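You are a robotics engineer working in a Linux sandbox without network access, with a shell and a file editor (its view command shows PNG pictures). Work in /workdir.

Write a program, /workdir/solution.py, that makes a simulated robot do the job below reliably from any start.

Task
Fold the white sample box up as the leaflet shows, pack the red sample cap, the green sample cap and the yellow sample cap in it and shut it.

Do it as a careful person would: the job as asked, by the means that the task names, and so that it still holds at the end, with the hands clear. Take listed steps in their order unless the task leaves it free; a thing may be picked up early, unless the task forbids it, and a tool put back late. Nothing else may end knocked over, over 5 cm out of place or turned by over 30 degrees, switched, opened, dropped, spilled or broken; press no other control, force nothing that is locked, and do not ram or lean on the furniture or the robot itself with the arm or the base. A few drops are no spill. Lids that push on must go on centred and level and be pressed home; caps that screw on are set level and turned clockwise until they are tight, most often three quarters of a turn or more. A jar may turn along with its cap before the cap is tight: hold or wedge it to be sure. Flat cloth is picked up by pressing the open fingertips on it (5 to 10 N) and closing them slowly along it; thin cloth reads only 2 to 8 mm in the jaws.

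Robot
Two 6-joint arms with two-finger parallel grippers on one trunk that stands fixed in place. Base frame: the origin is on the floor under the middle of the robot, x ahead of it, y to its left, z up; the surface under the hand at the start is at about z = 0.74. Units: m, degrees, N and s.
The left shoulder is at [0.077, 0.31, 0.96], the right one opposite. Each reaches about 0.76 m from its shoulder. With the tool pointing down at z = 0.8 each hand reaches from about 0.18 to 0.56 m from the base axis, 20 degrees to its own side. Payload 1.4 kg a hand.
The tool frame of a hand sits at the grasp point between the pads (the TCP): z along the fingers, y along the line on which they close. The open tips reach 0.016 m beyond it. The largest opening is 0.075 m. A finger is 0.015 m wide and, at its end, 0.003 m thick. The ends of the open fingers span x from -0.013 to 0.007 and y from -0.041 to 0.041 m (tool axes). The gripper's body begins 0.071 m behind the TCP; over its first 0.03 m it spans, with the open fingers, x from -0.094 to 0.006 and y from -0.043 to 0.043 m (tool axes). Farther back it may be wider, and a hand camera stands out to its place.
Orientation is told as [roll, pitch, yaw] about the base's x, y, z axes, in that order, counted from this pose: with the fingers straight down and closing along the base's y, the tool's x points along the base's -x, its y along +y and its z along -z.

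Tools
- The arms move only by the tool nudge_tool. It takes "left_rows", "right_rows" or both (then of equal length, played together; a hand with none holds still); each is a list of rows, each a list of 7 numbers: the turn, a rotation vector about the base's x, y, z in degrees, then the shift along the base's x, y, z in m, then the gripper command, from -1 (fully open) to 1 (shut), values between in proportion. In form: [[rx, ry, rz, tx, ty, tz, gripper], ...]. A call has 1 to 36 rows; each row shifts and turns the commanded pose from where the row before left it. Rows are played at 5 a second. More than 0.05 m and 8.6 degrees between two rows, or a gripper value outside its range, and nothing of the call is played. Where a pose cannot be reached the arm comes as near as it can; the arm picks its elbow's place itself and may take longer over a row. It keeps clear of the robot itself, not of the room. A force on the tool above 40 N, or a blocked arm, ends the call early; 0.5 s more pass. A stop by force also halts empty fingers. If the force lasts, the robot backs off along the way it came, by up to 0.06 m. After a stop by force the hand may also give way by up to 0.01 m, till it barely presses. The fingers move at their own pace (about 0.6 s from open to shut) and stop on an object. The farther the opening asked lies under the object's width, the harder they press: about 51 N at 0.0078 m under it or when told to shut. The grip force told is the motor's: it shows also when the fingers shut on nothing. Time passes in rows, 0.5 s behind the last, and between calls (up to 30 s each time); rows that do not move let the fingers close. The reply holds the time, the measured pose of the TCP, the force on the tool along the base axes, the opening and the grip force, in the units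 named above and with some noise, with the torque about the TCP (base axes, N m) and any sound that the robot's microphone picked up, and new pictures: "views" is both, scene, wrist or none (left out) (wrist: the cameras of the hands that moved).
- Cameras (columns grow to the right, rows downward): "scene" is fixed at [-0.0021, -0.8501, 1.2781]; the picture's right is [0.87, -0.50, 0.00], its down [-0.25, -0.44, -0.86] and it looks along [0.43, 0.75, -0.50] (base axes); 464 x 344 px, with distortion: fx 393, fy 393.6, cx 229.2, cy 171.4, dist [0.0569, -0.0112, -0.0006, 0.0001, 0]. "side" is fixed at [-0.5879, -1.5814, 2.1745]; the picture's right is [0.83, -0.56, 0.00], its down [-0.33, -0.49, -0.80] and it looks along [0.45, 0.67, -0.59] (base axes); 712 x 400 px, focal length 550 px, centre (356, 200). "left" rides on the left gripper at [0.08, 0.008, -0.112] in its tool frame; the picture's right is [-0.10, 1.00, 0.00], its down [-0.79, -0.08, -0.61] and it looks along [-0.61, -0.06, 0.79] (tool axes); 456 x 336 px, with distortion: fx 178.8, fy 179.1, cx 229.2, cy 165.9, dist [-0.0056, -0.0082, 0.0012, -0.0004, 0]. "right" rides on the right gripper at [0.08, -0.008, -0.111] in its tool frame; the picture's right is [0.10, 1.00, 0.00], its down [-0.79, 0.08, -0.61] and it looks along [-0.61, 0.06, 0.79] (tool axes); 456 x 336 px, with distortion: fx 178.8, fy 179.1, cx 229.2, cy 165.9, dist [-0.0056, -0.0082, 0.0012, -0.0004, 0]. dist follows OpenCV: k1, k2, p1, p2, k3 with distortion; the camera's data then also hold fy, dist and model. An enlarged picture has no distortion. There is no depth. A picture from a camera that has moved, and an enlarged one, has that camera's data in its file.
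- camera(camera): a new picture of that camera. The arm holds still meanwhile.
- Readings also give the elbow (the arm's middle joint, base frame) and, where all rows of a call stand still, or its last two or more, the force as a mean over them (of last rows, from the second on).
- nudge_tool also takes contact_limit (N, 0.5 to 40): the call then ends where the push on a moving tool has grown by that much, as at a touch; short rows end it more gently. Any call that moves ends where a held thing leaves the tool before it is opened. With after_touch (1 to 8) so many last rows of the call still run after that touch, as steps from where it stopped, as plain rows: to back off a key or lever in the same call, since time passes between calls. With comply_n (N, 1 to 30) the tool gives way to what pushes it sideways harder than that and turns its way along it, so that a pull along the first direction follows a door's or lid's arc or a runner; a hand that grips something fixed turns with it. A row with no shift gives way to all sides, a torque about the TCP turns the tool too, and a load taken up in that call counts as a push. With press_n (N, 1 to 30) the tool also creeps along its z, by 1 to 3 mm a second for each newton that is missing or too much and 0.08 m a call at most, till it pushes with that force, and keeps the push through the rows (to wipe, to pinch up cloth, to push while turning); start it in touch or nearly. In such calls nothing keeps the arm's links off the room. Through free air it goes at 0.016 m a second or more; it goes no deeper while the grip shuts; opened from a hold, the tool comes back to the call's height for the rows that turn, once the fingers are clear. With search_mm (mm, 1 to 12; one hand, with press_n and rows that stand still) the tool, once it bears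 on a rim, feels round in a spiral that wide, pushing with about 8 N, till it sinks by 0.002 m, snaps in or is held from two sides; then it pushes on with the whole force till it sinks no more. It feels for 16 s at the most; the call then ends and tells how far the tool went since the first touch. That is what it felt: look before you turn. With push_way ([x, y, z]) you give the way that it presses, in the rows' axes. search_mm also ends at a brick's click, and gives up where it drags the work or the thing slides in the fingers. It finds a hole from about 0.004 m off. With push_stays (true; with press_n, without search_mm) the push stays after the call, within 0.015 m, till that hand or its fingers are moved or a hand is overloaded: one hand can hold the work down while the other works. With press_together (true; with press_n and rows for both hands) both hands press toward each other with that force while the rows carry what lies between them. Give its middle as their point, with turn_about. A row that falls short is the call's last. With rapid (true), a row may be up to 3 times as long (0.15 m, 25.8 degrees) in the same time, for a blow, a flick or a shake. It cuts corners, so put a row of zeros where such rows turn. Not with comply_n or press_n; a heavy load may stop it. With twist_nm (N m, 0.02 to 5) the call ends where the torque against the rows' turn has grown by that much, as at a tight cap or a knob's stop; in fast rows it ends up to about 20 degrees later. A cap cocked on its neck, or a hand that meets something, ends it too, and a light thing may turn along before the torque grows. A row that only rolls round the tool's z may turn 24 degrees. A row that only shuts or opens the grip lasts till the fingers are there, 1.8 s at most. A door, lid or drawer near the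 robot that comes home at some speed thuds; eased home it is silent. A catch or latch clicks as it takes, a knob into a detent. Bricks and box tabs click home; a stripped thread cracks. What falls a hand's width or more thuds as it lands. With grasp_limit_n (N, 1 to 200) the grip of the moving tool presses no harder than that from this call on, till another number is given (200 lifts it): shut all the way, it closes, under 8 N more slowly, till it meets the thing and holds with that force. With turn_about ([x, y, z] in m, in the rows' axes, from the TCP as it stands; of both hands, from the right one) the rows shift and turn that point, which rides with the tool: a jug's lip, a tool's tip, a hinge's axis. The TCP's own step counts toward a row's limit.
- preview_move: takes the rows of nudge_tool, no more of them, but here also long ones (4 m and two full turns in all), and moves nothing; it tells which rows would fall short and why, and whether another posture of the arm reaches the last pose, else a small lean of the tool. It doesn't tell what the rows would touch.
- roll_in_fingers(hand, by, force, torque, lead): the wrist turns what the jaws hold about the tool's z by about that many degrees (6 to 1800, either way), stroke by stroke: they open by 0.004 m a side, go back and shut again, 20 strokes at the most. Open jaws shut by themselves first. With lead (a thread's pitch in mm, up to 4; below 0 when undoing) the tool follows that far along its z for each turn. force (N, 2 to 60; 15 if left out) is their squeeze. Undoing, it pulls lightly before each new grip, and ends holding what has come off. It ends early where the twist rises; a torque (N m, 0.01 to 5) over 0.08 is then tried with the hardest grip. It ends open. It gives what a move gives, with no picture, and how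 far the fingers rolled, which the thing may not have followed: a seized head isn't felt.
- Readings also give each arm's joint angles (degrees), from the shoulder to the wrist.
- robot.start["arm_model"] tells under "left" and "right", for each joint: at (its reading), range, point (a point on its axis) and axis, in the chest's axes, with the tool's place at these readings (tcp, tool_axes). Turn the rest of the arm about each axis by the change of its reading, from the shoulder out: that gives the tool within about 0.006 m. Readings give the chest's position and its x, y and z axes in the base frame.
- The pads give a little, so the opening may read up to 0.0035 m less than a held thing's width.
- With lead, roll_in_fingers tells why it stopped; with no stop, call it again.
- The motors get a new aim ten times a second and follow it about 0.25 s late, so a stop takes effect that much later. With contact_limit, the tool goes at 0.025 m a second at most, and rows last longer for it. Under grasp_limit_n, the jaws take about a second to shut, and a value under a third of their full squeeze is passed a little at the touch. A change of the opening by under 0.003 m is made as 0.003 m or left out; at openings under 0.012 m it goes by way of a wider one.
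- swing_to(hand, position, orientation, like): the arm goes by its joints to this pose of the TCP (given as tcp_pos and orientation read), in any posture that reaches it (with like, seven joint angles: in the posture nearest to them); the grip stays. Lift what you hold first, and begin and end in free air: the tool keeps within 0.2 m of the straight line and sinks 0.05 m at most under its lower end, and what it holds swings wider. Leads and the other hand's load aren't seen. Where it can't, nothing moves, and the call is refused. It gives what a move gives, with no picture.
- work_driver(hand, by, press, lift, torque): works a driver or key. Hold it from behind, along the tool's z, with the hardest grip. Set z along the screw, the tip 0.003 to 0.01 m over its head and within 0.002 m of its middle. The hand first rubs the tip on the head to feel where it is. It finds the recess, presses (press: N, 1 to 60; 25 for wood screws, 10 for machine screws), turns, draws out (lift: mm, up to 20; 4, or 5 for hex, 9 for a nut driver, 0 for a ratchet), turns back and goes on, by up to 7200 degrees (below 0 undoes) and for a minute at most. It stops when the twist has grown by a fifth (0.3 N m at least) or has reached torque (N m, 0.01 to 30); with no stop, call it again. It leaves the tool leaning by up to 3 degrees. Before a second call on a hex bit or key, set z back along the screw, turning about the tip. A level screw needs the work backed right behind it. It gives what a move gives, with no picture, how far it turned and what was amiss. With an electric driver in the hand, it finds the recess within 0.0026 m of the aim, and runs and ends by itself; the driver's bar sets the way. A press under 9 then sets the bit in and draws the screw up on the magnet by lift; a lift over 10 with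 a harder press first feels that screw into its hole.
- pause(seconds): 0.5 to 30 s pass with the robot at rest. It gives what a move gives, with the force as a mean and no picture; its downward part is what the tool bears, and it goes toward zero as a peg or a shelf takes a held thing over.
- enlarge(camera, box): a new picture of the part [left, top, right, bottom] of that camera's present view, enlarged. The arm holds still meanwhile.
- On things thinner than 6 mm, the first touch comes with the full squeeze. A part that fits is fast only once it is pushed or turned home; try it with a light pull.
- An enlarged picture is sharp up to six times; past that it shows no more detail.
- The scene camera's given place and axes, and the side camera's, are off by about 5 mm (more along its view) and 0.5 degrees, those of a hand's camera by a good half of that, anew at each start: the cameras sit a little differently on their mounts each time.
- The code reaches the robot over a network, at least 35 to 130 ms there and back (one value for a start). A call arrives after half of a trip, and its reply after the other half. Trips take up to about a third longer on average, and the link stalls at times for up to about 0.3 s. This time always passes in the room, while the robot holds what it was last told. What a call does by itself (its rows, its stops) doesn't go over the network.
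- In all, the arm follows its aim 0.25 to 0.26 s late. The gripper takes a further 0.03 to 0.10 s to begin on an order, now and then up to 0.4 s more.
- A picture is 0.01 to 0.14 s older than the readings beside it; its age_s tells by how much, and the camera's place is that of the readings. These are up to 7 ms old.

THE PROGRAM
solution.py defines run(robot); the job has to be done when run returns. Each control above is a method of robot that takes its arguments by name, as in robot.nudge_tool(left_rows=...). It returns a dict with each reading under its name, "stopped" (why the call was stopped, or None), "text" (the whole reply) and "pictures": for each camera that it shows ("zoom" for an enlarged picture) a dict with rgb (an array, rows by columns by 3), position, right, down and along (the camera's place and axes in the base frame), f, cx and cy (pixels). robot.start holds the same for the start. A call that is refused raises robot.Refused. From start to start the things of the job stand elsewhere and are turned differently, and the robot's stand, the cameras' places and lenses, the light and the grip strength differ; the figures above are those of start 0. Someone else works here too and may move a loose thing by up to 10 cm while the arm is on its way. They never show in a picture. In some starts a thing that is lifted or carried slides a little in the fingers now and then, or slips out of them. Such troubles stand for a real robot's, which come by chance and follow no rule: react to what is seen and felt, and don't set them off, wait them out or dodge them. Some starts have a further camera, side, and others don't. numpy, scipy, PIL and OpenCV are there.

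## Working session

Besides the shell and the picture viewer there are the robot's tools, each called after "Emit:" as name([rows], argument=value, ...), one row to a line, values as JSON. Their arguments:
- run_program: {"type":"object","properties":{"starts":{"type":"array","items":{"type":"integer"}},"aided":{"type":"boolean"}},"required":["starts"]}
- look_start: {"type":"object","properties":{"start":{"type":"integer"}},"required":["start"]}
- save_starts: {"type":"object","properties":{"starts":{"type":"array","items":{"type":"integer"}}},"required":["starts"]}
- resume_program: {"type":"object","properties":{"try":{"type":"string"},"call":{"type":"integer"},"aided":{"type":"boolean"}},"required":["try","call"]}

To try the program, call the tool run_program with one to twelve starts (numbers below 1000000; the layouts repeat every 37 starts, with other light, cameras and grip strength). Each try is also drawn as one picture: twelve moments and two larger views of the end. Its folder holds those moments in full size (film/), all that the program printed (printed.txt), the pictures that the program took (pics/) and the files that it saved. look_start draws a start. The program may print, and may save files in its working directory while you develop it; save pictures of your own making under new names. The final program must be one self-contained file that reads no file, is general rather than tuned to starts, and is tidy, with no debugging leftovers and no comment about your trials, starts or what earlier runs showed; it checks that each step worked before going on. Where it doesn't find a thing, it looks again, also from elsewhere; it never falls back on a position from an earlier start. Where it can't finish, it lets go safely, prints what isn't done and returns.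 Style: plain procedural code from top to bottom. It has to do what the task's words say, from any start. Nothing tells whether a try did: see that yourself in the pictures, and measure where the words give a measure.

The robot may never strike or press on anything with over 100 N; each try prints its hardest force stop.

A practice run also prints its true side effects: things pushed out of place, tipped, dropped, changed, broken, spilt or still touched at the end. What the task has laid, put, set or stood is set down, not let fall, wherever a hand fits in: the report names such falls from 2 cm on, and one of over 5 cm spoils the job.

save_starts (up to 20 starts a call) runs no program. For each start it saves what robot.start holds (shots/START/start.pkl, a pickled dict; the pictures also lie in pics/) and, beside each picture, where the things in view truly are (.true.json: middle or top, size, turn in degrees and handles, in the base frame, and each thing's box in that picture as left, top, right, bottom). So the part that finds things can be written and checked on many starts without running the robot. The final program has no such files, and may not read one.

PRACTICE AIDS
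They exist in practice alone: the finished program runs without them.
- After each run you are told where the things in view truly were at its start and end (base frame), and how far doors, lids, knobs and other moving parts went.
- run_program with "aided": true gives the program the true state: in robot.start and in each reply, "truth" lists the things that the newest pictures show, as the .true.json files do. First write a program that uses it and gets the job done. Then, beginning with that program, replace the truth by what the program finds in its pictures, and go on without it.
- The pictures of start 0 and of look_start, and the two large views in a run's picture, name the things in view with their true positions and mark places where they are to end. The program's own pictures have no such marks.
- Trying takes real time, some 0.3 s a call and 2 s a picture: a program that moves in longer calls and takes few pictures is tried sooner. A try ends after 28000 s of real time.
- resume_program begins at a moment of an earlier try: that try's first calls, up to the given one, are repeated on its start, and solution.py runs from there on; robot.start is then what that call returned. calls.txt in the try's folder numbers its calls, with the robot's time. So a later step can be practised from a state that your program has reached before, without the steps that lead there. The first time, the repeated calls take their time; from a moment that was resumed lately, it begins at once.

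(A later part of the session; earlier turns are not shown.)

```bash
cd /workdir; cat src/a_base.py src/b_move.py
```

```text
"""Fold the mailer box as its leaflet shows, pack the three sample caps and shut the lid.

Lengths are in mm, angles in degrees and forces in N. The box frame has its origin under the middle of the box's
floor, y toward the lid and z up. The hand cameras fit a hinged model of the card to each picture; that gives the
box's place, its fold angles and the errors of the arms' readings. The arms are soft, so a wanted force is made by
commanding the pose that the joints' springs need for it.
"""
import re
from collections import namedtuple
from types import SimpleNamespace

import cv2
import numpy as np
from numpy.linalg import inv, norm
from scipy.spatial.transform import Rotation

HANDS = ('left', 'right')
X, Y, Z = np.eye(3)
TIP = 16 * Z
TABLE_Z = 740
POINTING_DOWN = np.diag([-1., 1, -1])
JOINTS = [0, 1, 3, 4, 5, 6]
STIFFNESS = np.array([80, 80, 80, 10, 10, 10]) * 1000.
MOST_LEAN = 54
CAP_RADIUS, CAP_HEIGHT = 29, 26
COLOURS = ('red', 'green', 'yellow')

S = SimpleNamespace()


class Mishap(Exception):
    """A move went wrong; the step can be tried again."""


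class Failed(Exception):
    """The job can't be finished."""


# ---------------------------------------------------------------- geometry

def rot(v):
    return Rotation.from_rotvec(np.radians(np.asarray(v, float))).as_matrix()


def rotvec(R):
    return np.degrees(Rotation.from_matrix(R[:3, :3]).as_rotvec())


def frame(R=np.eye(3), p=(0, 0, 0)):
    T = np.eye(4)
    T[:3, :3], T[:3, 3] = R, p
    return T


def twist(x):
    return frame(rot(x[3:6]), x[:3])


def turn_about(point, v):
    R = rot(v)
    return frame(R, point - R @ point)


def flat_frame(x, y, yaw, z=TABLE_Z):
    return frame(rot(yaw * Z), (x, y, z))


def apply(T, P):
    return np.asarray(P, float) @ T[:3, :3].T + T[:3, 3]


def vec(x=0, y=0, z=0):
    return np.array([x, y, z], float)


def unit(v):
    return v / np.maximum(norm(v, axis=-1, keepdims=True), 1e-9)


def cos_sin(a):
    return np.cos(np.radians(a)), np.sin(np.radians(a))


def wrap(a):
    return (a + 180) % 360 - 180


def other(h):
    return 'left' if h == 'right' else 'right'


# ---------------------------------------------------------------- the arms and their errors

def read_pose(h):
    R = Rotation.from_euler('xyz', S.reading[h + '_orientation'], degrees=True).as_matrix()
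    return frame(R @ POINTING_DOWN, np.array(S.reading[h + '_tcp_pos']) * 1000)


def read_joints(h):
    return np.array(S.reading[h + '_joint angles'])[JOINTS]


def opening(h):
    return S.reading[h + '_gripper_width'] * 1000


def nearest_rotation(A):
    U, _, V = np.linalg.svd(A)
    return U @ V


def arm_model(start, h):
    m = start['arm_model'][h]
    chest = frame(nearest_rotation(np.array(start['chest axes']).T), np.array(start['chest position']) * 1000)
    tool = chest @ frame(nearest_rotation(np.array(m['tool_axes']).T), np.array(m['tcp']) * 1000)
    return SimpleNamespace(at=np.array(m['at'])[JOINTS], range=np.array(m['range'])[JOINTS], tool=tool,
                           points=apply(chest, np.array(m['point'])[JOINTS] * 1000),
                           axes=unit(np.array(m['axis'])[JOINTS] @ chest[:3, :3].T))


def forward(h, q):
    """The tool's pose, and a point and the axis of each joint."""
    m = S.arm[h]
    T, points, axes = np.eye(4), np.zeros((6, 3)), np.zeros((6, 3))
    for i, R in enumerate(rot(m.axes * (q - m.at)[:, None])):
        points[i], axes[i] = apply(T, m.points[i]), T[:3, :3] @ m.axes[i]
        T = T @ frame(R, m.points[i] - R @ m.points[i])
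    return T @ m.tool, points, axes


def inverse(h, T):
    """Joint angles for a pose, and by how much they miss it."""
    m = S.arm[h]
    d = T[:3, 3] - m.points[0]
    q = np.array([np.degrees(np.arctan2(d[1], d[0])) * m.axes[0, 2], 45, 85, 40, 90, 0])
    for _ in range(50):
        now, points, axes = forward(h, q)
        e = np.r_[T[:3, 3] - now[:3, 3], 200 * np.radians(rotvec(T @ inv(now)))]
        if norm(e) < 0.05:
            break
        J = np.c_[np.cross(axes, now[:3, 3] - points), 200 * axes].T
        dq = np.degrees(np.linalg.solve(J.T @ J + 10 * np.eye(6), J.T @ e))
        q = np.clip(q + dq * min(1, 20 / np.abs(dq).max()), *m.range.T)
    return q, norm(e)


# The estimate holds the box's x, y, yaw and z, and for each arm: joint offsets, joint scale errors, the error of
# its base, and what is left over at the hand in its present posture.
ARM_PART = {'left': slice(4, 28), 'right': slice(28, 52)}
ARM_SPREAD = np.array([1, 1, 1.5, 2, 2, 3] + [0.5] * 6 + [2.5, 2.5, 2.5, 0.4, 1, 0.3] + [1.2] * 3 + [0.4] * 3)


def box_frame(x=None):
    return flat_frame(*(S.estimate if x is None else x)[:4])


def true_pose(h, T, q, x=None):
    e = (S.estimate if x is None else x)[ARM_PART[h]]
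    base = frame(p=S.arm[h].points[0])
    return (base @ twist(e[12:18]) @ inv(base) @ forward(h, q + e[:6] + e[6:12] * np.radians(q))[0]
            @ inv(forward(h, q)[0]) @ T @ twist(e[18:]))


def hand_in_box(h):
    return inv(box_frame()) @ true_pose(h, read_pose(h), read_joints(h))


def where(h, at=TIP):
    return apply(hand_in_box(h), at)


def hand_parts(w):
    """Convex parts of a hand in its tool frame: the fingers, then the body."""
    tip = [(7, 0, 16), (-6, 0, 16), (7, 3, 16), (-6, 3, 16)]
    middle = [(7, 0, -12), (7, 8, -12), (-32, 0, -12), (-32, 8, -12)]
    root = [(7, 0, -64), (7, 29, -64), (-96, 0, -55), (-96, 12, -55)]
    fingers = [(np.array(p, float) + w / 2 * Y) * [1, s, 1] for p in (tip + middle, middle + root) for s in (1, -1)]
    return fingers + [np.array([(x, y, z) for x in (8, -96) for y in (-46, 46) for z in (-60, -150)], float)]


CAMERA_BODY = np.array([(x, y, z) for x in (68, 110) for y in (-24, 24) for z in (-102, -140)], float)

# ---------------------------------------------------------------- motion

# An aim puts the tool's point `at` on P with the orientation R (box frame), the jaws at w, pushing with F.
Aim = namedtuple('Aim', 'P R w F at', defaults=(0, vec(), TIP))


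def pointing(camera, *leans):
    """Fingers down with the camera toward that azimuth of the box; then the body leans toward (x, y), pair by pair."""
    R = rot((camera + 180) * Z) @ POINTING_DOWN
    for x, y in leans:
        R = rot((-y, x, 0)) @ R
    return R


def fingertip(R, toward, w):
    """The tip of the finger that lies toward the given direction."""
    return TIP + np.sign(R[:, 1] @ toward) * w / 2 * Y


def shifted(a, d):
    return a._replace(P=a.P + d, F=vec())


def wanted_pose(a):
    return box_frame() @ frame(a.R, a.P - a.R @ a.at)


def in_reach(h, a, elbow=33):
    T = wanted_pose(a)
    q, miss = inverse(h, T @ inv(true_pose(h, T, inverse(h, T)[0])) @ T)
    return miss < 1 and q[2] > elbow and np.abs(q[:, None] - S.arm[h].range).min() > 4


def trunk_gap(a):
    """How far the hand and its camera keep off the plate that carries the arms."""
    P = apply(wanted_pose(a), np.vstack(hand_parts(75) + [CAMERA_BODY]))
    return np.hypot(np.maximum(P[:, 0] - 150, 0), np.maximum(P[:, 2] - 860, 0)).min()


def eased(h, a, also=(), most=30):
    """The aim's orientation, leant toward the shoulder as far as the reach asks."""
    d = unit((apply(inv(box_frame()), S.arm[h].points[0]) - a.P) * [1, 1, 0])
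    for lean in np.arange(0, most + 1, 3):
        R = rot(lean * np.cross(Z, d)) @ a.R
        if all(in_reach(h, a._replace(P=P, R=R)) for P in (a.P, *also)):
            break
    return R


def springs(h, q, a):
    """The joints' deflection that makes an aim's force, and the share of it at which the arm isn't taken for blocked."""
    now, points, axes = forward(h, q)
    J = np.cross(axes, apply(now, a.at) - points)
    give = J @ box_frame()[:3, :3] @ a.F / STIFFNESS
    return np.degrees(give), 68 / max(norm(give @ J) - 2.7 * norm(a.F), 68)


def unstretched(h, T, at):
    """The elbow must keep off its stop, so the hand leans about its point `at` toward the shoulder, or else falls short."""
    P = apply(T, at)
    inward = unit((S.arm[h].points[0] - P) * [1, 1, 0])
    spare = np.clip(MOST_LEAN + 1 - np.degrees(np.arccos(np.clip(-T[2, 2], -1, 1))), 0, 20)
    for more in range(36):
        nearer = frame(p=max(more - spare, 0) * inward) @ turn_about(P, min(more, spare) * np.cross(Z, inward)) @ T
        q, miss = inverse(h, nearer)
        if q[2] > (25 if miss < 1 else 45):
            break
    return nearer


def command(h, a):
    """The pose to command for an aim, and the jaws' opening."""
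    T = wanted_pose(a)
    q, _ = inverse(h, T)
    give, share = springs(h, q, a)
    T = forward(h, q + share * give)[0] @ inv(forward(h, q)[0]) @ T @ inv(true_pose(h, T, q)) @ T
    return unstretched(h, frame(p=S.bias[h][:3]) @ turn_about(apply(T, a.at), S.bias[h][3:]) @ T, a.at), a.w


def call(name, **arguments):
    try:
        reply = getattr(S.robot, name)(**arguments)
    except S.robot.Refused as refusal:
        raise Mishap(str(refusal))
    if 'left_tcp_pos' in reply:
        S.reading = reply
    S.clicked |= any('click' in str(v) for k, v in reply.items() if 'sound' in k or 'heard' in k)
    return reply


def part_way(A, B, t):
    return frame(rot(t * rotvec(B @ inv(A))) @ A[:3, :3], A[:3, 3] + t * (B - A)[:3, 3])


def steps_to(h, goals, step, turn):
    out, last = [], S.sent[h][0]
    for T, w in goals:
        n = max(1, int(np.ceil(max(norm((T - last)[:3, 3]) / step, norm(rotvec(T @ inv(last))) / turn) - 1e-6)))
        out += [(part_way(last, T, i / n), w) for i in range(1, n + 1)]
        last = T
    return out


def row_between(A, B, w):
    return [float(v) for v in (*rotvec(B @ inv(A)), *(B - A)[:3, 3] / 1000, np.clip(1 - w / 37.5, -1, 1))]


def play(goals, step=20, turn=8, wait=0, **options):
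    """Send commanded poses as rows, the hands in step. A row that falls short ends its call; the rest is sent anew."""
    paths = {h: steps_to(h, G, step, turn) for h, G in goals.items()}
    n = max(map(len, paths.values())) + wait
    paths = {h: path + path[-1:] * (n - len(path)) for h, path in paths.items()}
    for _ in range(n // 36 + 4):
        poses = {h: [S.sent[h]] + steps_to(h, path[:36], 49, 8.5)[:36] for h, path in paths.items()}
        count = max(map(len, poses.values())) - 1
        poses = {h: P + P[-1:] * (count + 1 - len(P)) for h, P in poses.items()}
        rows = {h + '_rows': [row_between(A, B, w) for (A, _), (B, w) in zip(P, P[1:])] for h, P in poses.items()}
        reply = call('nudge_tool', **rows, **options)
        short = {h: re.search(r'row (\d+):.*?short by ([\d.]+) m and ([\d.]+)', str(v)) for h in paths
                 for k, v in reply.items() if k.startswith(h + ' hand out of reach')}
        count = min([count] + [int(m[1]) for m in short.values() if m])
        for h, P in poses.items():
            (A, _), (B, w) = P[count - 1:count + 1]
            if short.get(h):
                missed = (1000 * float(short[h][2]) + 3 * float(short[h][3])) / (
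                    norm((B - A)[:3, 3]) + 3 * norm(rotvec(B @ inv(A))) + 0.1)
                B = part_way(B, A, min(missed, 1))
            S.sent[h] = B, w
            S.lost[h] |= bool(short.get(h))
        if reply.get('stopped'):
            for h in HANDS:
                if h in paths or h in reply['stopped']:
                    S.sent[h], S.lost[h] = (read_pose(h), S.sent[h][1]), True
            raise Mishap(reply['stopped'])
        paths = {h: path[count:] for h, path in paths.items()}
        if not any(paths.values()):
            return
    raise Mishap('an arm cannot get to where it is wanted')


def take_stock(h):
    """In free air a hand stands where it was sent. Where the sum of its rows is in doubt, it is sent there by its joints."""
    T, (sent, w) = read_pose(h), S.sent[h]
    if S.lost[h] or norm((T - sent)[:3, 3]) > 9 or norm(rotvec(T @ inv(sent))) > 3:
        angles = Rotation.from_matrix(sent[:3, :3] @ POINTING_DOWN).as_euler('xyz', degrees=True)
        S.sent[h] = T, w
        if norm((T - sent)[:3, 3]) > 45:
            raise Mishap('the %s hand is held up' % h)
        reply = call('swing_to', hand=h, position=(sent[:3, 3] / 1000).tolist(), orientation=angles.tolist(),
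                     like=list(S.reading[h + '_joint angles']))
        if reply.get('stopped'):
            raise Mishap(reply['stopped'])
        S.sent[h], S.lost[h] = (sent, w), False


def move(h, *aims, steady=True, **options):
    """Move one hand through its aims. A hand that holds the box down answers the push, and the box follows it."""
    goals, o = {h: [command(h, a) for a in aims]}, other(h)
    if S.holding[o] and steady:
        goals[o] = [holding_command(o, -0.8 * aims[-1].F)]
    play(goals, **options)
    if S.holding[o]:
        now = apply(box_frame(), where(o))
        S.estimate[:2] += (now - S.held_at)[:2]
        S.held_at = now


def learn(h, a, gain=1., most=60):
    """Take the hand's lag behind an aim into its later commands."""
    T, B = hand_in_box(h), box_frame()[:3, :3]
    e = a.P - apply(T, a.at)
    S.bias[h] = S.bias[h] + gain * np.r_[B @ e, B @ rotvec(a.R @ T[:3, :3].T)]
    S.bias[h][:3] *= min(1, most / max(norm(S.bias[h][:3]), 1e-6))
    S.bias[h][3:] = np.clip(S.bias[h][3:], -12, 12)
    return norm(e)


def forget(h):
    S.bias[h] = np.zeros(6)


def settle(h, a, times=2, step=15):
    for i in range(times):
        move(h, a, step=step, wait=1)
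        miss = learn(h, a, 0.7 if i else 1)
        if miss > 25:
            raise Mishap('the %s hand is held up' % h)
        if miss < 1.5:
            break


def trace(h, aims, gain=0.7, most=40, limit=28, times=1):
    """Go from aim to aim against a load. While the hand lags far behind one, it pushes harder, up to so many times."""
    for a in aims:
        for _ in range(times):
            move(h, a, step=15, turn=5, wait=1)
            miss = learn(h, a, gain, most)
            if miss > limit:
                raise Mishap('the %s hand is held up' % h)
            if miss < 8:
                break


def lowest(T):
    return apply(T, np.vstack(hand_parts(40) + [CAMERA_BODY]))[:, 2].min() - S.estimate[3]


def travel(h, a, clear=75):
    """Go through free air by the joints, with the hand kept above everything on the table."""
    forget(h)
    start, (goal, w) = S.sent[h][0], command(h, a)
    q0, q1 = inverse(h, start)[0], inverse(h, goal)[0]
    wrists = forward(h, q0)[1][3], forward(h, q1)[1][3]
    n = int(max(np.abs(q1 - q0).max() / 7, norm((goal - start)[:3, 3]) / 35)) + 1
    path = [start]
    for t in np.arange(1, n) / n:
        T, points, _ = forward(h, q0 + t * (q1 - q0))
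        path.append(frame(p=(1 - t) * wrists[0] + t * wrists[1] - points[3]) @ T)
    path = [unstretched(h, frame(p=max(0, clear - lowest(T)) * Z) @ T, TIP) for T in path + [goal]]
    play({h: [(T, w) for T in path + [goal]]}, step=40, turn=8.4, wait=1)
    take_stock(h)


def from_table(P, R):
    """An aim given in the robot's base frame, with heights above the table."""
    B = inv(box_frame())
    return Aim(apply(B, P + S.estimate[3] * Z), B[:3, :3] @ R)


def park(h, clear=75):
    release(h)
    a = from_table(vec(280, 380 if h == 'left' else -380, 200), POINTING_DOWN)
    if norm(where(h) - a.P) > 30:
        travel(h, a._replace(w=75), clear)


def holding_command(h, side=vec()):
    q, _ = inverse(h, wanted_pose(S.holding[h]))
    for share in np.arange(1, 0.3, -0.05):
        a = S.holding[h]._replace(F=side * [1, 1, 0] + share * S.holding[h].F)
        if springs(h, q, a)[1] == 1:
            break
    return command(h, a)


def hold(h, P, R, force=18):
    """Press the card down on the table with the shut fingertips."""
    if S.holding[h] and norm(S.holding[h].P - P) < 1:
        return
    release(h)
    a = Aim(P, eased(h, Aim(P, R), [P + 70 * Z]), F=-force * Z)
    travel(h, shifted(a, 70 * Z))
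    look(h)
    move(h, shifted(a, 8 * Z), step=25)
    move(h, a._replace(F=-2 * Z), step=4, wait=1)
    S.holding[h] = a
    play({h: [holding_command(h)]}, step=25, wait=1)
    S.held_at = apply(box_frame(), where(h))


def release(h):
    a, S.holding[h] = S.holding[h], None
    if a:
        move(h, shifted(a, 0), shifted(a, 85 * Z), step=25)


def back_off():
    """Stop pushing, let go, and lift both hands straight up."""
    S.holding = dict.fromkeys(HANDS)
    for h in HANDS:
        T, w = read_pose(h), opening(h)
        if w > 1 and S.reading[h + '_grasp_force'] > 3:
            w = min(75, w + 18)
        forget(h)
        try:
            play({h: [(T, w)]}, step=30, wait=3, grasp_limit_n=200)
            play({h: [(unstretched(h, frame(p=max(0, 90 - lowest(T)) * Z) @ T, TIP), w)]}, step=15, wait=1)
        except Mishap as trouble:
            print('While backing off:', trouble)
```

```bash
cd /workdir; cat src/c_see.py
```

```text
# ---------------------------------------------------------------- the card

def panel(parent, corners, folds, cuts=()):
    """A convex panel of the flat card; its first edge is its hinge. `cuts` are further edges: start, end, outward."""
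    V = np.array(corners, float)
    E = np.roll(V, -1, 0) - V
    N = unit(E[:, ::-1] * [1, -1])
    N *= np.sign(((V - V.mean(0)) * N).sum(1))[:, None]
    edges = [(V[i], E[i], N[i], i in folds) for i in range(len(V))]
    edges += [(np.array(a), np.subtract(b, a), n, False) for a, b, n in cuts]
    rim = []
    for start, e, n, fold in edges:
        k = max(1, int(norm(e) / 5))
        rim += [(*(start + e * (j + 0.5) / k), *n, fold) for j in range(k)]
    return SimpleNamespace(parent=parent, corners=V, normals=N, offsets=(V * N).sum(1), rim=np.array(rim),
                           axis=np.cross(vec(*-N[0]), Z), hinge=vec(*V[0], 1.5))


def band(parent, half, y0, y1, folds, end=None, cuts=()):
    return panel(parent, [(-half, y0), (half, y0), (end or half, y1), (-(end or half), y1)], folds, cuts)


def card_model():
    slots = [((x, -84.5 + 2.4 * s), (x + 36, -84.5 + 2.4 * s), (0, -s)) for x in (-65.5, 29.5) for s in (1, -1)]
    tabs = [((x, -200), (x + 34, -200), (0, -1)) for x in (-64, 30)]
    card = {'floor': band(None, 86.4, -91.6, 91.6, (0, 1, 2, 3), cuts=slots),
            'front': band('floor', 88, -91.6, -142.6, (0, 2)),
            'top': band('front', 83.5, -142.6, -149.6, (0, 2)),
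            'inner': band('top', 83.5, -149.6, -197, (0,), 82, tabs),
            'back': band('floor', 87, 91.6, 142.6, (0, 2)),
            'lid': band('back', 82, 142.6, 316, (0, 1, 2, 3)),
            'flap': band('lid', 77, 316, 359, (0,), 66)}
    inner = card['inner']
    inner.rim = inner.rim[(inner.rim[:, 1] != -197) | (np.abs(np.abs(inner.rim[:, 0]) - 47) > 19)]
    for s in (1, -1):
        def ear(t, end):
            corners = [(89.7, 88.2), (136.1, 88.2), (136.1, 127), (126, end), (89.7, end)]
            return panel(('side', s), np.multiply(corners, (s, t)), (0,))
        wing = [(82, 146), (82, 309), (125.5, 292), (125.5, 196.5), (116, 175), (103, 159), (93, 151.5)]
        side = [(86.4, -88.2), (86.4, 88.2), (138, 88.2), (138, -88.2)]
        card['side', s] = panel('floor', np.multiply(side, (s, 1)), (0, 1, 3))
        card['ear', s, -1], card['ear', s, 1] = ear(-1, 147), ear(1, 145.5)
        card['wing', s] = panel('lid', np.multiply(wing, (s, 1)), (0,))
    return card


CARD = card_model()
PANELS = list(CARD)
HINGES = PANELS[1:]


def carried_by(name):
    """The panel and all that hang on it."""
    return [name] + [k for n in HINGES if CARD[n].parent == name for k in carried_by(n)]


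def panel_frames(angles):
    F = {'floor': np.eye(4)}
    for n in HINGES:
        F[n] = F[CARD[n].parent] @ turn_about(CARD[n].hinge, CARD[n].axis * angles[n])
    return F


def card_corners(angles):
    F = panel_frames(angles)
    return [apply(F[n], np.c_[p.corners, np.full(len(p.corners), 1.5)]) for n, p in CARD.items()]


def first_hit(F, eye, P, own, grow):
    """How far along the rays from the eye to P (1 at P) another panel is met."""
    nearest = np.full(len(P), np.inf)
    for j, (n, p) in enumerate(CARD.items()):
        e, D = apply(inv(F[n]), eye), (P - eye) @ F[n][:3, :3]
        t = (1.5 - e[2]) / np.where(np.abs(D[:, 2]) < 1e-6, 1e-6, D[:, 2])
        inside = ((e[:2] + t[:, None] * D[:, :2]) @ p.normals.T < p.offsets + grow).all(1)
        nearest = np.where(inside & (t > 0) & (own != j), np.minimum(nearest, t), nearest)
    return nearest


def outline(view, C, angles, leave_out=()):
    """Points at which a camera at C sees white card end against the table or a cut edge. Undersides are too dark."""
    F, eye, rows = panel_frames(angles), C[:3, 3], []
    for j, (n, p) in enumerate(CARD.items()):
        e, k = apply(inv(F[n]), eye), len(p.rim)
        up = np.sign(e[2] - 1.5)
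        if n not in leave_out and up * F[n][2, 2] > -0.4:
            P, N = np.c_[p.rim[:, :2], np.full(k, 1.5 + 1.5 * up)], np.c_[p.rim[:, 2:4], np.zeros(k)]
            out = unit(np.cross(np.cross(N, Z), e - P))
            out *= np.sign(np.einsum('ni,ni->n', out, N - 0.05 * up * Z))[:, None]
            rows.append(np.c_[apply(F[n], P), apply(F[n], P - 3 * up * Z), out @ F[n][:3, :3].T, np.full(k, j),
                              p.rim[:, 4], -3 * up * out[:, 2], 45 * (out * N).sum(1)])
    A = np.vstack(rows)
    Q = apply(inv(C), A[:, :3])
    A = A[(Q[:, 2] > 20) & (np.abs(Q[:, :2]).max(1) < 1.6 * Q[:, 2]) & (sample(view.hidden, project(view, Q), 1) < 0.01)]
    P, back, out, (own, fold, cut_width, face_width) = A[:, :3], A[:, 3:6], A[:, 6:9], A[:, 9:].T
    far = norm(P - eye, axis=1)
    pixel = far / view.f
    aside = 3 * out * pixel[:, None]
    seen = first_hit(F, eye, P, own, 1) > 1 - 2.5 / far
    cut = (fold == 0) & (cut_width > 1.2 * pixel) & (first_hit(F, eye, (P + 2 * back) / 3, own, 0.3) > 1 - 1 / far)
    white = (face_width > 3 * pixel) | np.isfinite(first_hit(F, eye, P - aside, own, -1))
    first = seen & white & (cut | np.isinf(first_hit(F, eye, P + aside, own, 1)))
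    behind = first_hit(F, eye, back + aside, own, -1)
    second = seen & cut & np.isfinite(behind) & (behind > 1 + 8 / far)
    ok = np.r_[np.flatnonzero(first), np.flatnonzero(second)]
    P, out = np.vstack([P[first], back[second]]), np.vstack([out[first], -out[second]])
    Q = apply(inv(C), P)
    U = project(view, Q)
    D = np.stack([(project(view, Q + 0.01 * r) - U) / 0.01 for r in C[:3, :3]], -1)
    across = unit(np.einsum('nij,nj->ni', D, np.cross(out, P - eye))[:, ::-1] * [1, -1])
    across *= np.sign(np.einsum('ni,nij,nj->n', across, D, out))[:, None]
    return SimpleNamespace(P=P, U=U, across=across, gradient=np.einsum('ni,nij->nj', across, D), frames=F,
                           panel=own[ok].astype(int), noise=np.hypot(0.6, (0.5 + 0.5 * fold[ok]) / pixel[ok]))


# ---------------------------------------------------------------- pictures

def project(view, Q):
    z = np.maximum(Q[..., 2], 1e-6)
    x, y = np.clip(Q[..., 0] / z, -1.9, 1.9), np.clip(Q[..., 1] / z, -1.9, 1.9)
    k1, k2, p1, p2, k3 = view.dist
    r = x * x + y * y
    return np.stack([view.f * (x * k + 2 * p1 * x * y + p2 * (r + 2 * x * x)) + view.cx,
                     view.fy * (y * k + p1 * (r + 2 * y * y) + 2 * p2 * x * y) + view.cy], -1)


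def sample(image, U, outside=0):
    V = U.reshape(-1, 2).astype(np.float32)
    grid = np.vstack([V, np.zeros((1000 - len(V) % 1000, 2), np.float32)]).reshape(-1, 1000, 2)
    values = cv2.remap(image.astype(np.float32), grid, None, cv2.INTER_LINEAR, borderValue=outside)
    return values.ravel()[:len(V)].reshape(U.shape[:-1])


def peak_shift(profile, i):
    k = np.arange(len(i))
    i = np.clip(i, 1, profile.shape[1] - 2)
    a, b, c = profile[k, i - 1], profile[k, i], profile[k, i + 1]
    return np.clip(0.5 * (a - c) / np.minimum(a - 2 * b + c, -1e-6), -1, 1)


def make_view(h, picture):
    """A picture split into what tells white card from brown table, with the robot's own parts masked."""
    rgb = cv2.GaussianBlur(picture['rgb'].astype(np.float32), (0, 0), 0.6)
    R, G, B = rgb.transpose(2, 0, 1)
    warm, off = (R - B) / (R + B + 20), np.abs(G - (R + B) / 2)
    brown = (warm > 0.19) & (warm < 0.6) & (off < 0.2 * (R - B))
    ratio = np.median(B[brown] / R[brown]) if brown.sum() > 500 else 0.45
    view = SimpleNamespace(h=h, T=read_pose(h), q=read_joints(h), w=opening(h), rgb=rgb, warm=warm, brown=brown,
                           white=B - ratio * R, pale=(np.abs(warm - 0.02) < 0.14) & (off < 0.08 * G + 4) & (G > 85),
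                           f=picture['f'], fy=picture.get('fy', picture['f']), cx=picture['cx'], cy=picture['cy'],
                           dist=picture.get('dist', np.zeros(5)))
    if h not in S.mount:
        axes = nearest_rotation(np.array([picture[k] for k in ('right', 'down', 'along')]).T)
        S.mount[h] = inv(view.T) @ frame(axes, np.array(picture['position']) * 1000)
    if view.w > 50 and len(S.mounts_seen[h]) < 5:
        S.mounts_seen[h].append(fit_mount(view))
        places, weights = zip(*S.mounts_seen[h])
        S.mount[h][:3, 3] = np.average(places, 0, np.array(weights) ** 8 + 1e-9)
    o = other(h)
    T, points, _ = forward(o, read_joints(o))
    cube = 40 * np.array([(x, y, z) for x in (1, -1) for y in (1, -1) for z in (1, -1)])
    wrist = apply(T, (-44, 0, -150))
    links = [np.vstack([a + cube, b + cube]) for a, b in ((wrist, points[3]), (points[3], points[2]))]
    theirs = [apply(T, P) for P in hand_parts(opening(o)) + [CAMERA_BODY]] + links
    mask = np.zeros(R.shape, np.uint8)
    for P in hand_parts(view.w) + [apply(inv(view.T), P) for P in theirs]:
        Q = apply(inv(S.mount[h]), P)
        Q = Q[Q[:, 2] > 3]
        if len(Q) > 2:
            cv2.fillConvexPoly(mask, cv2.convexHull(project(view, Q).round().astype(np.int32)), 1)
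    view.hidden = cv2.dilate(mask, np.ones((5, 5), np.uint8)).astype(np.float32)
    return view


def take_view(h):
    """A picture lags behind a move, so the arm rests first."""
    call('pause', seconds=0.5)
    return make_view(h, call('camera', camera=h)['pictures'][h])


def camera_pose(view, x=None):
    return true_pose(view.h, view.T, view.q, x) @ S.mount[view.h]


def fit_mount(view):
    """Where the camera truly sits on its hand, from the outline of the open fingers; and how well that fits."""
    zi, zo = np.arange(14, -21, -3.), np.arange(14, -29, -3.)
    inner = np.c_[np.interp(-zi, [-14, -8, 20], [-7, -13, -38.4]), np.interp(-zi, [-14, 0, 20], [0.3, 0.6, 1.8]), zi]
    outer = np.c_[6 + 0 * zo, np.interp(-zo, [-14, -8, 11, 28], [2.8, 4, 7.3, 14.3]), zo]
    P = np.vstack([inner, outer, (6, 1.2, 14.9)]) + view.w / 2 * Y
    along = np.array([(0.68, 0, 0.73)] * len(zi) + [(0, -0.25, 0.97)] * len(zo) + [Y])
    out = np.array([-Y] * len(zi) + [Y] * len(zo) + [Z])
    P, along, out = [np.vstack([A, A * [1, -1, 1]]) for A in (P, along, out)]
    M, x = S.mount[view.h], vec()

    def pixels(x, P):
        return project(view, apply(inv(M), P) - x)

    for reach in (10, 7, 4, 3, 3):
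        U, t = pixels(x, P), np.arange(-reach, reach + 0.1, 0.5)
        n = unit((pixels(x, P + along) - U)[:, ::-1] * [1, -1])
        n *= np.sign(((pixels(x, P + out) - U) * n).sum(1))[:, None]
        deep, inside, outside = [sample(view.rgb[..., 0], U[:, None] + (t + d)[:, None] * n[:, None])
                                 for d in (-2, -0.8, 0.8)]
        rise = (outside - inside) * (deep < 115)
        r = t[rise.argmax(1)] + 0.5 * peak_shift(rise, rise.argmax(1))
        J, d = np.stack([((pixels(x + e, P) - U) * n).sum(1) for e in np.eye(3)], 1), vec()
        for scale in (0.5, 0.3, 0.2, 0.15):
            w = np.clip(rise.max(1) / 25, 0, 1) ** 2 / (1 + ((r - J @ d) / (scale * reach)) ** 2)
            d = np.linalg.solve(J.T @ (J * w[:, None]) + 0.01 * np.eye(3), J.T @ (w * r) - 0.01 * x)
        x = x + d
    return apply(M, x), (np.abs(r - J @ d) < 0.7).mean()


def find_edges(view, o, spread):
    """For each outline point: how far across the outline a step from white to brown or dark lies, and how clear it is."""
    t = np.arange(-np.ceil(2.5 * spread.max()) - 2, np.ceil(2.5 * spread.max()) + 2.5)
    G = o.U[:, None] + t[:, None] * o.across[:, None]
    white, warm, red, t = sample(view.white, G), sample(view.warm, G), sample(view.rgb[..., 0], G), t[2:-2]
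    drop, inside = white[:, 1:-3] - white[:, 3:-1], np.minimum(warm[:, :-4], warm[:, 1:-3])
    browner = (np.maximum(warm[:, 3:-1], warm[:, 4:]) - inside) / 0.08
    darker = (0.75 - red[:, 4:] / (red[:, :-4] + 1)) / 0.15 * (red[:, :-4] > 80)
    tint = np.clip(np.maximum(browner, darker), 0, 1)
    clear = np.clip(5 * drop / (np.maximum(white[:, :-4], white[:, 1:-3]).clip(0) + 25), 0, 1) * tint
    clear *= (inside < 0.17) & (sample(view.hidden, G, 1)[:, 2:-2] < 0.01) & (np.abs(t) <= 2.5 * spread[:, None] + 0.5)
    clear[:, 1:-1] *= (drop[:, 1:-1] >= drop[:, :-2]) & (drop[:, 1:-1] > drop[:, 2:])
    clear[:, [0, -1]] = 0
    i = (clear * np.exp(-0.5 * (t / (1.6 * spread[:, None])) ** 2)).argmax(1)
    return t[i] + peak_shift(drop, i), clear[np.arange(len(i)), i]


def unknown_panels(but=None):
    return [k for n in S.unknown if n != but for k in carried_by(n)]


def fit_card(view, C0, cov, seed=0):
    """Refine the camera's pose in the box frame, and the doubtful hinge angles, on the card's edges.

    With a seed the fit begins at a random one of the likely poses.
    """
    leave_out = unknown_panels()
    free = [n for n in HINGES if S.doubt[n] > 0 and n not in leave_out]
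    moves = np.array([[p in carried_by(n) for n in free] for p in PANELS], float)
    prior = np.diag([0.] * 6 + [S.doubt[n] ** -2. for n in free])
    prior[:6, :6] = inv(cov)
    unsure = inv(prior)
    x = bool(seed) * np.linalg.cholesky(unsure) @ np.random.default_rng(seed).normal(size=len(prior))

    def posed(x):
        return SimpleNamespace(C=frame(rot(x[3:6]) @ C0[:3, :3], C0[:3, 3] + x[:3]), shift=x[:6], hits=0, share=0, score=0,
                               angles={**S.angle, **{n: S.angle[n] + a for n, a in zip(free, x[6:])}})

    fit = posed(x)
    for turn in range(10):
        o = outline(view, fit.C, fit.angles, leave_out)
        if len(o.P) < 10:
            return fit
        swings = [np.cross(o.frames[n][:3, :3] @ CARD[n].axis, o.P - apply(o.frames[n], CARD[n].hinge)) for n in free]
        J = np.column_stack([-o.gradient, np.radians(np.cross(o.gradient, o.P - fit.C[:3, 3]))]
                            + [np.radians((s * o.gradient).sum(1)) * moves[o.panel, i] for i, s in enumerate(swings)])
        spread = np.clip(np.sqrt(np.einsum('ni,ij,nj->n', J, unsure, J)), 1.2, 9)
        r, clear = find_edges(view, o, spread)
        d = np.zeros(len(x))
        for scale in (1, 0.7, 0.5, 0.35, 0.35):
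            w = clear / (6 * o.noise ** 2) / (1 + ((r - J @ d) / np.maximum(scale * spread, 1.5 * o.noise)) ** 2) ** 2
            post = inv(J.T @ (J * w[:, None]) + prior)
            d = post @ (J.T @ (w * r) - prior @ x)
        x, unsure = x + d, 0.25 * unsure + post
        fit = posed(x)
        if turn >= 3 and np.abs(J @ d).max() < 0.3 and spread.max() < 2.5:
            break
    hit = (clear > 0.15) & (np.abs(r - J @ d) < 2.2 * o.noise)
    fit.cov, fit.doubt = post[:6, :6], dict(zip(free, np.sqrt(np.diag(post))[6:]))
    fit.hits, fit.share, fit.score = hit.sum(), hit.mean(), hit.sum() - (~hit).sum() - x @ prior @ x
    return fit


def scan_hinge(view, C, name):
    """The angle of a hinge, out of all it may have, that fits the picture best."""
    angles = np.arange(*S.unknown[name], 2.5)
    scores = -np.minimum(((angles - S.angle[name]) / 12) ** 2, 3)
    for i, a in enumerate(angles):
        o = outline(view, C, {**S.angle, name: a}, unknown_panels(but=name))
        if len(o.P):
            r, clear = find_edges(view, o, np.full(len(o.P), 1.4))
            scores[i] += (np.minimum(2 * clear, 1) * np.exp(-0.5 * (r / (o.noise + 1)) ** 2) - 0.35).sum()
    rivals = scores[np.abs(angles - angles[scores.argmax()]) > 15]
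    return angles[scores.argmax()], scores.max() - (rivals.max() if len(rivals) else -np.inf)


def expect(name, angle, doubt=3, anywhere=None):
    """Note what a hinge should have come to; `anywhere` is the range in which to search for it."""
    S.angle[name], S.doubt[name] = angle, doubt
    if anywhere:
        S.unknown[name] = anywhere


def may_have_moved(mm, degrees):
    S.cov[:3, :3] += np.diag([mm, mm, degrees]) ** 2


def predicted_camera(view):
    """The camera's pose in the box frame, how it depends on the estimate, and the estimate's covariance."""
    part = ARM_PART[view.h]
    rest = np.arange(part.stop - 6, part.stop)
    x, cov = S.estimate.copy(), S.cov.copy()
    x[rest], cov[rest], cov[:, rest] = 0, 0, 0
    cov[rest, rest] = ARM_SPREAD[-6:] ** 2
    C, H = inv(box_frame(x)) @ camera_pose(view, x), np.zeros((6, len(x)))
    for i in [0, 1, 2, 3, *range(part.start, part.stop)]:
        y = x + 0.05 * np.eye(len(x))[i]
        D = inv(box_frame(y)) @ camera_pose(view, y)
        H[:, i] = np.r_[(D - C)[:3, 3], rotvec(D @ inv(C))] / 0.05
    return C, H, x, cov


def fits(fit):
    return fit.hits >= 30 and fit.share > 0.62 or fit.hits >= 15 and fit.share > 0.85


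def best_fit(view, C, H, cov):
    """Fit the card where it should be; if that isn't clearly right, also from other guesses and as if it had slid."""
    best = None
    for seed, (mm, degrees) in enumerate([(2, 0.7)] * 4 + [(14, 4)] * 20):
        prior = cov + np.diag(np.r_[mm, mm, degrees, np.zeros(len(cov) - 3)] ** 2)
        fit = fit_card(view, C, H @ prior @ H.T, seed * (seed != 4))
        fit.prior, fit.score = prior, fit.score - 0.7 * mm - 3 * bool(seed)
        if best is None or (fits(fit), fit.score) > (fits(best), best.score):
            best = fit
        if best.share > 0.88 and best.hits > 60:
            break
    return best


def absorb(view, least=0):
    """Update the box, the hinges and the arm's errors from a view. False if the card isn't where it was expected."""
    C, H, x, cov = predicted_camera(view)
    fit = best_fit(view, C, H, cov)
    if not fits(fit) or fit.share < least:
        return False
    scanned = [n for n in HINGES if n in S.unknown]
    for name in scanned:
        if name not in unknown_panels(but=name):
            angle, margin = scan_hinge(view, fit.C, name)
            if margin > 3.5:
                expect(name, angle)
                del S.unknown[name]
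    if len(S.unknown) < len(scanned):
        again = best_fit(view, C, H, cov)
        fit = again if fits(again) else fit
    V = H @ fit.prior @ H.T
    gain = fit.prior @ H.T @ inv(V)
    S.estimate, S.cov = x + gain @ fit.shift, fit.prior + gain @ (fit.cov - V) @ gain.T
    S.angle = dict(fit.angles)
    S.doubt.update({n: max(d, 1.) for n, d in fit.doubt.items()})
    for h in HANDS:
        if S.holding[h]:
            S.held_at = apply(box_frame(), where(h))
    return True


GRID_X, GRID_Y, CELL = np.arange(60, 900, 5.), np.arange(-850, 600, 5.), 5.
GRID = np.stack(np.meshgrid(GRID_X, GRID_Y, indexing='ij'), -1)


def from_above(view, image):
    """A picture laid on the table's plane; zero where the view shows nothing of it."""
    Q = apply(inv(camera_pose(view)), np.dstack([GRID, np.full(GRID.shape[:2], S.estimate[3])]))
    U = project(view, Q)
    good = (Q[..., 2] > 20) & (np.abs(Q[..., :2]).max(-1) < 1.6 * Q[..., 2]) & (norm(Q, axis=-1) < 720)
    return sample(image, U) * good * (sample(view.hidden, U, 1) < 0.01)


def draw(polygons, origin, shape):
    mask = np.zeros(shape, np.uint8)
    for P in polygons:
        cv2.fillConvexPoly(mask, ((P[:, :2] - origin)[:, ::-1] / CELL * 16).round().astype(np.int32), 1, shift=4)
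    return mask


def grown(mask, mm):
    return cv2.distanceTransform((mask == 0).astype(np.uint8), cv2.DIST_L2, 5) * CELL <= mm


def search(view):
    """Look for the box anywhere in a view, by its shape against the table, and take the place that fits best."""
    seen = from_above(view, view.pale * 1. - view.brown).astype(np.float32)
    seen = np.pad(seen, 80)
    eye = apply(inv(box_frame()), camera_pose(view)[:3, 3])
    shadow = [eye + (P - eye) * eye[2] / np.maximum(eye[2] - P[:, 2:], 0.4 * eye[2]) for P in card_corners(S.angle)]
    found = []
    for yaw in np.arange(0, 360, 5):
        inside = draw([P @ rot(yaw * Z).T for P in shadow], -400, (161, 161)) > 0
        shape = 0.25 * inside + 0.75 * (inside & grown(~inside, 25)) - (grown(inside, 25) & ~inside)
        score = cv2.matchTemplate(seen, shape.astype(np.float32), cv2.TM_CCORR)
        found.append((score.max(), *GRID[np.unravel_index(score.argmax(), score.shape)], yaw))
    tried = []
    S.cov[:3], S.cov[:, :3] = 0, 0
    may_have_moved(12, 3)
    for _, *place in sorted(found, reverse=True):
        if len(tried) < 4 and all(abs(wrap(place[2] - t[2][2])) > 12 for t in tried):
            S.estimate[:3] = place
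            C, H, _, cov = predicted_camera(view)
            fit = fit_card(view, C, H @ cov @ H.T)
            tried.append((fits(fit), fit.hits * fit.share, place))
    good, score, S.estimate[:3] = max(tried)
    return good and score > 60 and absorb(view)


def glance(h):
    """Note the box and the caps from where the hand is. False if the box isn't seen where it was expected."""
    view = take_view(h)
    found = absorb(view)
    see_caps([view])
    return found


def look(h, all_folds=False):
    """Look at the box, from higher up and from the sides if need be, and come back."""
    start, here = S.sent[h], Aim(where(h), hand_in_box(h)[:3, :3], S.sent[h][1])
    for d in (vec(), vec(0, 0, 40), vec(45, 0, 55), vec(-45, 0, 55)):
        if d.any():
            a = shifted(here, d)._replace(R=eased(h, shifted(here, d), most=18))
            if not in_reach(h, a):
                continue
            move(h, a, step=30, wait=1)
        if glance(h) and not (all_folds and S.unknown):
            if d.any() and not all_folds:
                play({h: [start]}, wait=1)
            return
    raise Mishap('the %s camera does not see the box and its folds' % h)


def inspect(h):
    look(h, all_folds=True)


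def colour_mask(view, colour):
    R, G, B = view.rgb.transpose(2, 0, 1)
    mask = {'red': (R > 40) & (R - G > 0.42 * R) & (np.abs(G - B) < 0.26 * (R - B)),
            'green': (G > 25) & (G - R > 0.15 * G) & (G - B > 0.2 * G),
            'yellow': (R > 50) & (G - B > 0.46 * R) & (G > 0.66 * R) & (G < 1.1 * R)}[colour]
    return cv2.morphologyEx((mask & (view.hidden == 0)).astype(np.uint8), cv2.MORPH_CLOSE, np.ones((3, 3), np.uint8))


def fit_cap(eye, rays, f):
    """A cap's middle from the rays that graze it, and how much of it is seen. Its size helps to tell how far it is.

    The cap's outer wall takes on the table's colour, so an outline that falls short there counts for little.
    """
    def ends(z):
        return [(eye + rays * (z + up - eye[2]) / rays[:, 2:])[:, :2] for up in (1, CAP_HEIGHT)]

    P = vec(*np.vstack(ends(S.estimate[3])).mean(0), S.estimate[3])
    for scale in (20, 20, 12, 8, 5, 3, 2, 2, 2, 2):
        (low, high), pixel, drop = ends(P[2]), norm(P - eye) / f, eye[2] - P[2]
        t = np.clip(((P[:2] - low) * (high - low)).sum(1) / (((high - low) ** 2).sum(1) + 1e-6), 0, 1)
        d = low + t[:, None] * (high - low) - P[:2]
        r, n = norm(d, axis=1) - CAP_RADIUS + pixel, unit(d)
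        wall_missed = (t < 0.9) & (r < -pixel)
        w = np.where(wall_missed, 0.03, 1) / (1 + (r / scale) ** 2) ** 2
        J = np.c_[n, np.full(len(n), CAP_RADIUS / drop)]
        prior = vec(0.5, 0.5, (w.sum() + 1) * (0.075 * scale * pixel) ** 2)
        step = np.linalg.solve(J.T @ (J * w[:, None]) + np.diag(prior), J.T @ (w * r) - prior * (P[2] - S.estimate[3]) * Z)
        P = P + vec(*step[:2]) + min(step[2] / drop, 0.3) * (eye - P)
    close = np.abs(r) < 1.5 + 1.2 * pixel
    share = len(np.unique(np.arctan2(*n[close].T) // (np.pi / 12))) / 24
    return P[:2], share * (close.mean() > 0.4 and pixel < 4.2 and abs(P[2] - S.estimate[3]) < 15)


def rays_through(view, U):
    K = np.array([[view.f, 0, view.cx], [0, view.fy, view.cy], [0, 0, 1]])
    flat = cv2.undistortPoints(U[:, None], K, np.array(view.dist, float))[:, 0]
    return np.c_[flat, np.ones(len(U))] @ camera_pose(view)[:3, :3].T


def find_cap(view, colour):
    """The best of the patches of that colour that are shaped like a cap."""
    C, best = camera_pose(view), (None, 0)
    covered = cv2.dilate(view.hidden, np.ones((5, 5), np.uint8))
    for contour in cv2.findContours(colour_mask(view, colour), cv2.RETR_EXTERNAL, cv2.CHAIN_APPROX_NONE)[0]:
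        U = contour[:, 0].astype(float)
        U = U[(sample(covered, U + 2, 1) + sample(covered, U - 2, 1)) < 0.01]
        if len(U) < 20:
            continue
        rays = rays_through(view, U)
        if rays[:, 2].max() < -0.1:
            middle, share = fit_cap(C[:3, 3], rays, view.f)
            if middle[0] > S.edge and share > best[1]:
                best = middle, share
    return best


def cap_on_rim(view, colour):
    """The middle and the axis of a cap that stands on its rim; None if one that lies flat fits the picture as well."""
    C, mask = camera_pose(view), colour_mask(view, colour)
    rims = np.array([(CAP_RADIUS * c, CAP_RADIUS * s, z * CAP_HEIGHT / 2)
                     for c, s in zip(*cos_sin(np.arange(0, 360, 15))) for z in (1, -1)])

    def shape(P):
        hull = cv2.convexHull((project(view, apply(inv(C), P)) * 16).round().astype(np.int32))
        return (cv2.fillConvexPoly(0 * mask, hull, 1, shift=4) > 0) & (view.hidden == 0)

    def middle(image, z):
        ray = rays_through(view, np.argwhere(image).mean(0)[None, ::-1])[0]
        return ray * (z - C[2, 3]) / ray[2]

    def fit(points):
        P = vec(*S.caps[colour], S.estimate[3] + points[:, 2].max())
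        for _ in range(3):
            seen = shape(P + points)
            P = P + middle(patch, P[2]) - middle(seen if seen.any() else patch, P[2])
        return (seen & patch).sum() / (seen | patch).sum(), P

    nearby = mask * shape(vec(*S.caps[colour], S.estimate[3] + 30) + 2 * rims)
    if nearby.sum() < 100:
        return None
    contour = max(cv2.findContours(nearby, cv2.RETR_EXTERNAL, cv2.CHAIN_APPROX_NONE)[0], key=cv2.contourArea)
    patch = cv2.drawContours(0 * mask, [contour], 0, 1, cv2.FILLED) > 0
    turns = [rot(yaw * Z) @ rot(90 * Y) for yaw in range(0, 180, 10)]
    match, P, axis = max(((*fit(rims @ R.T), R[:, 2]) for R in turns), key=lambda found: found[0])
    return (P, axis) if match > fit(rims)[0] + 0.04 else None
```

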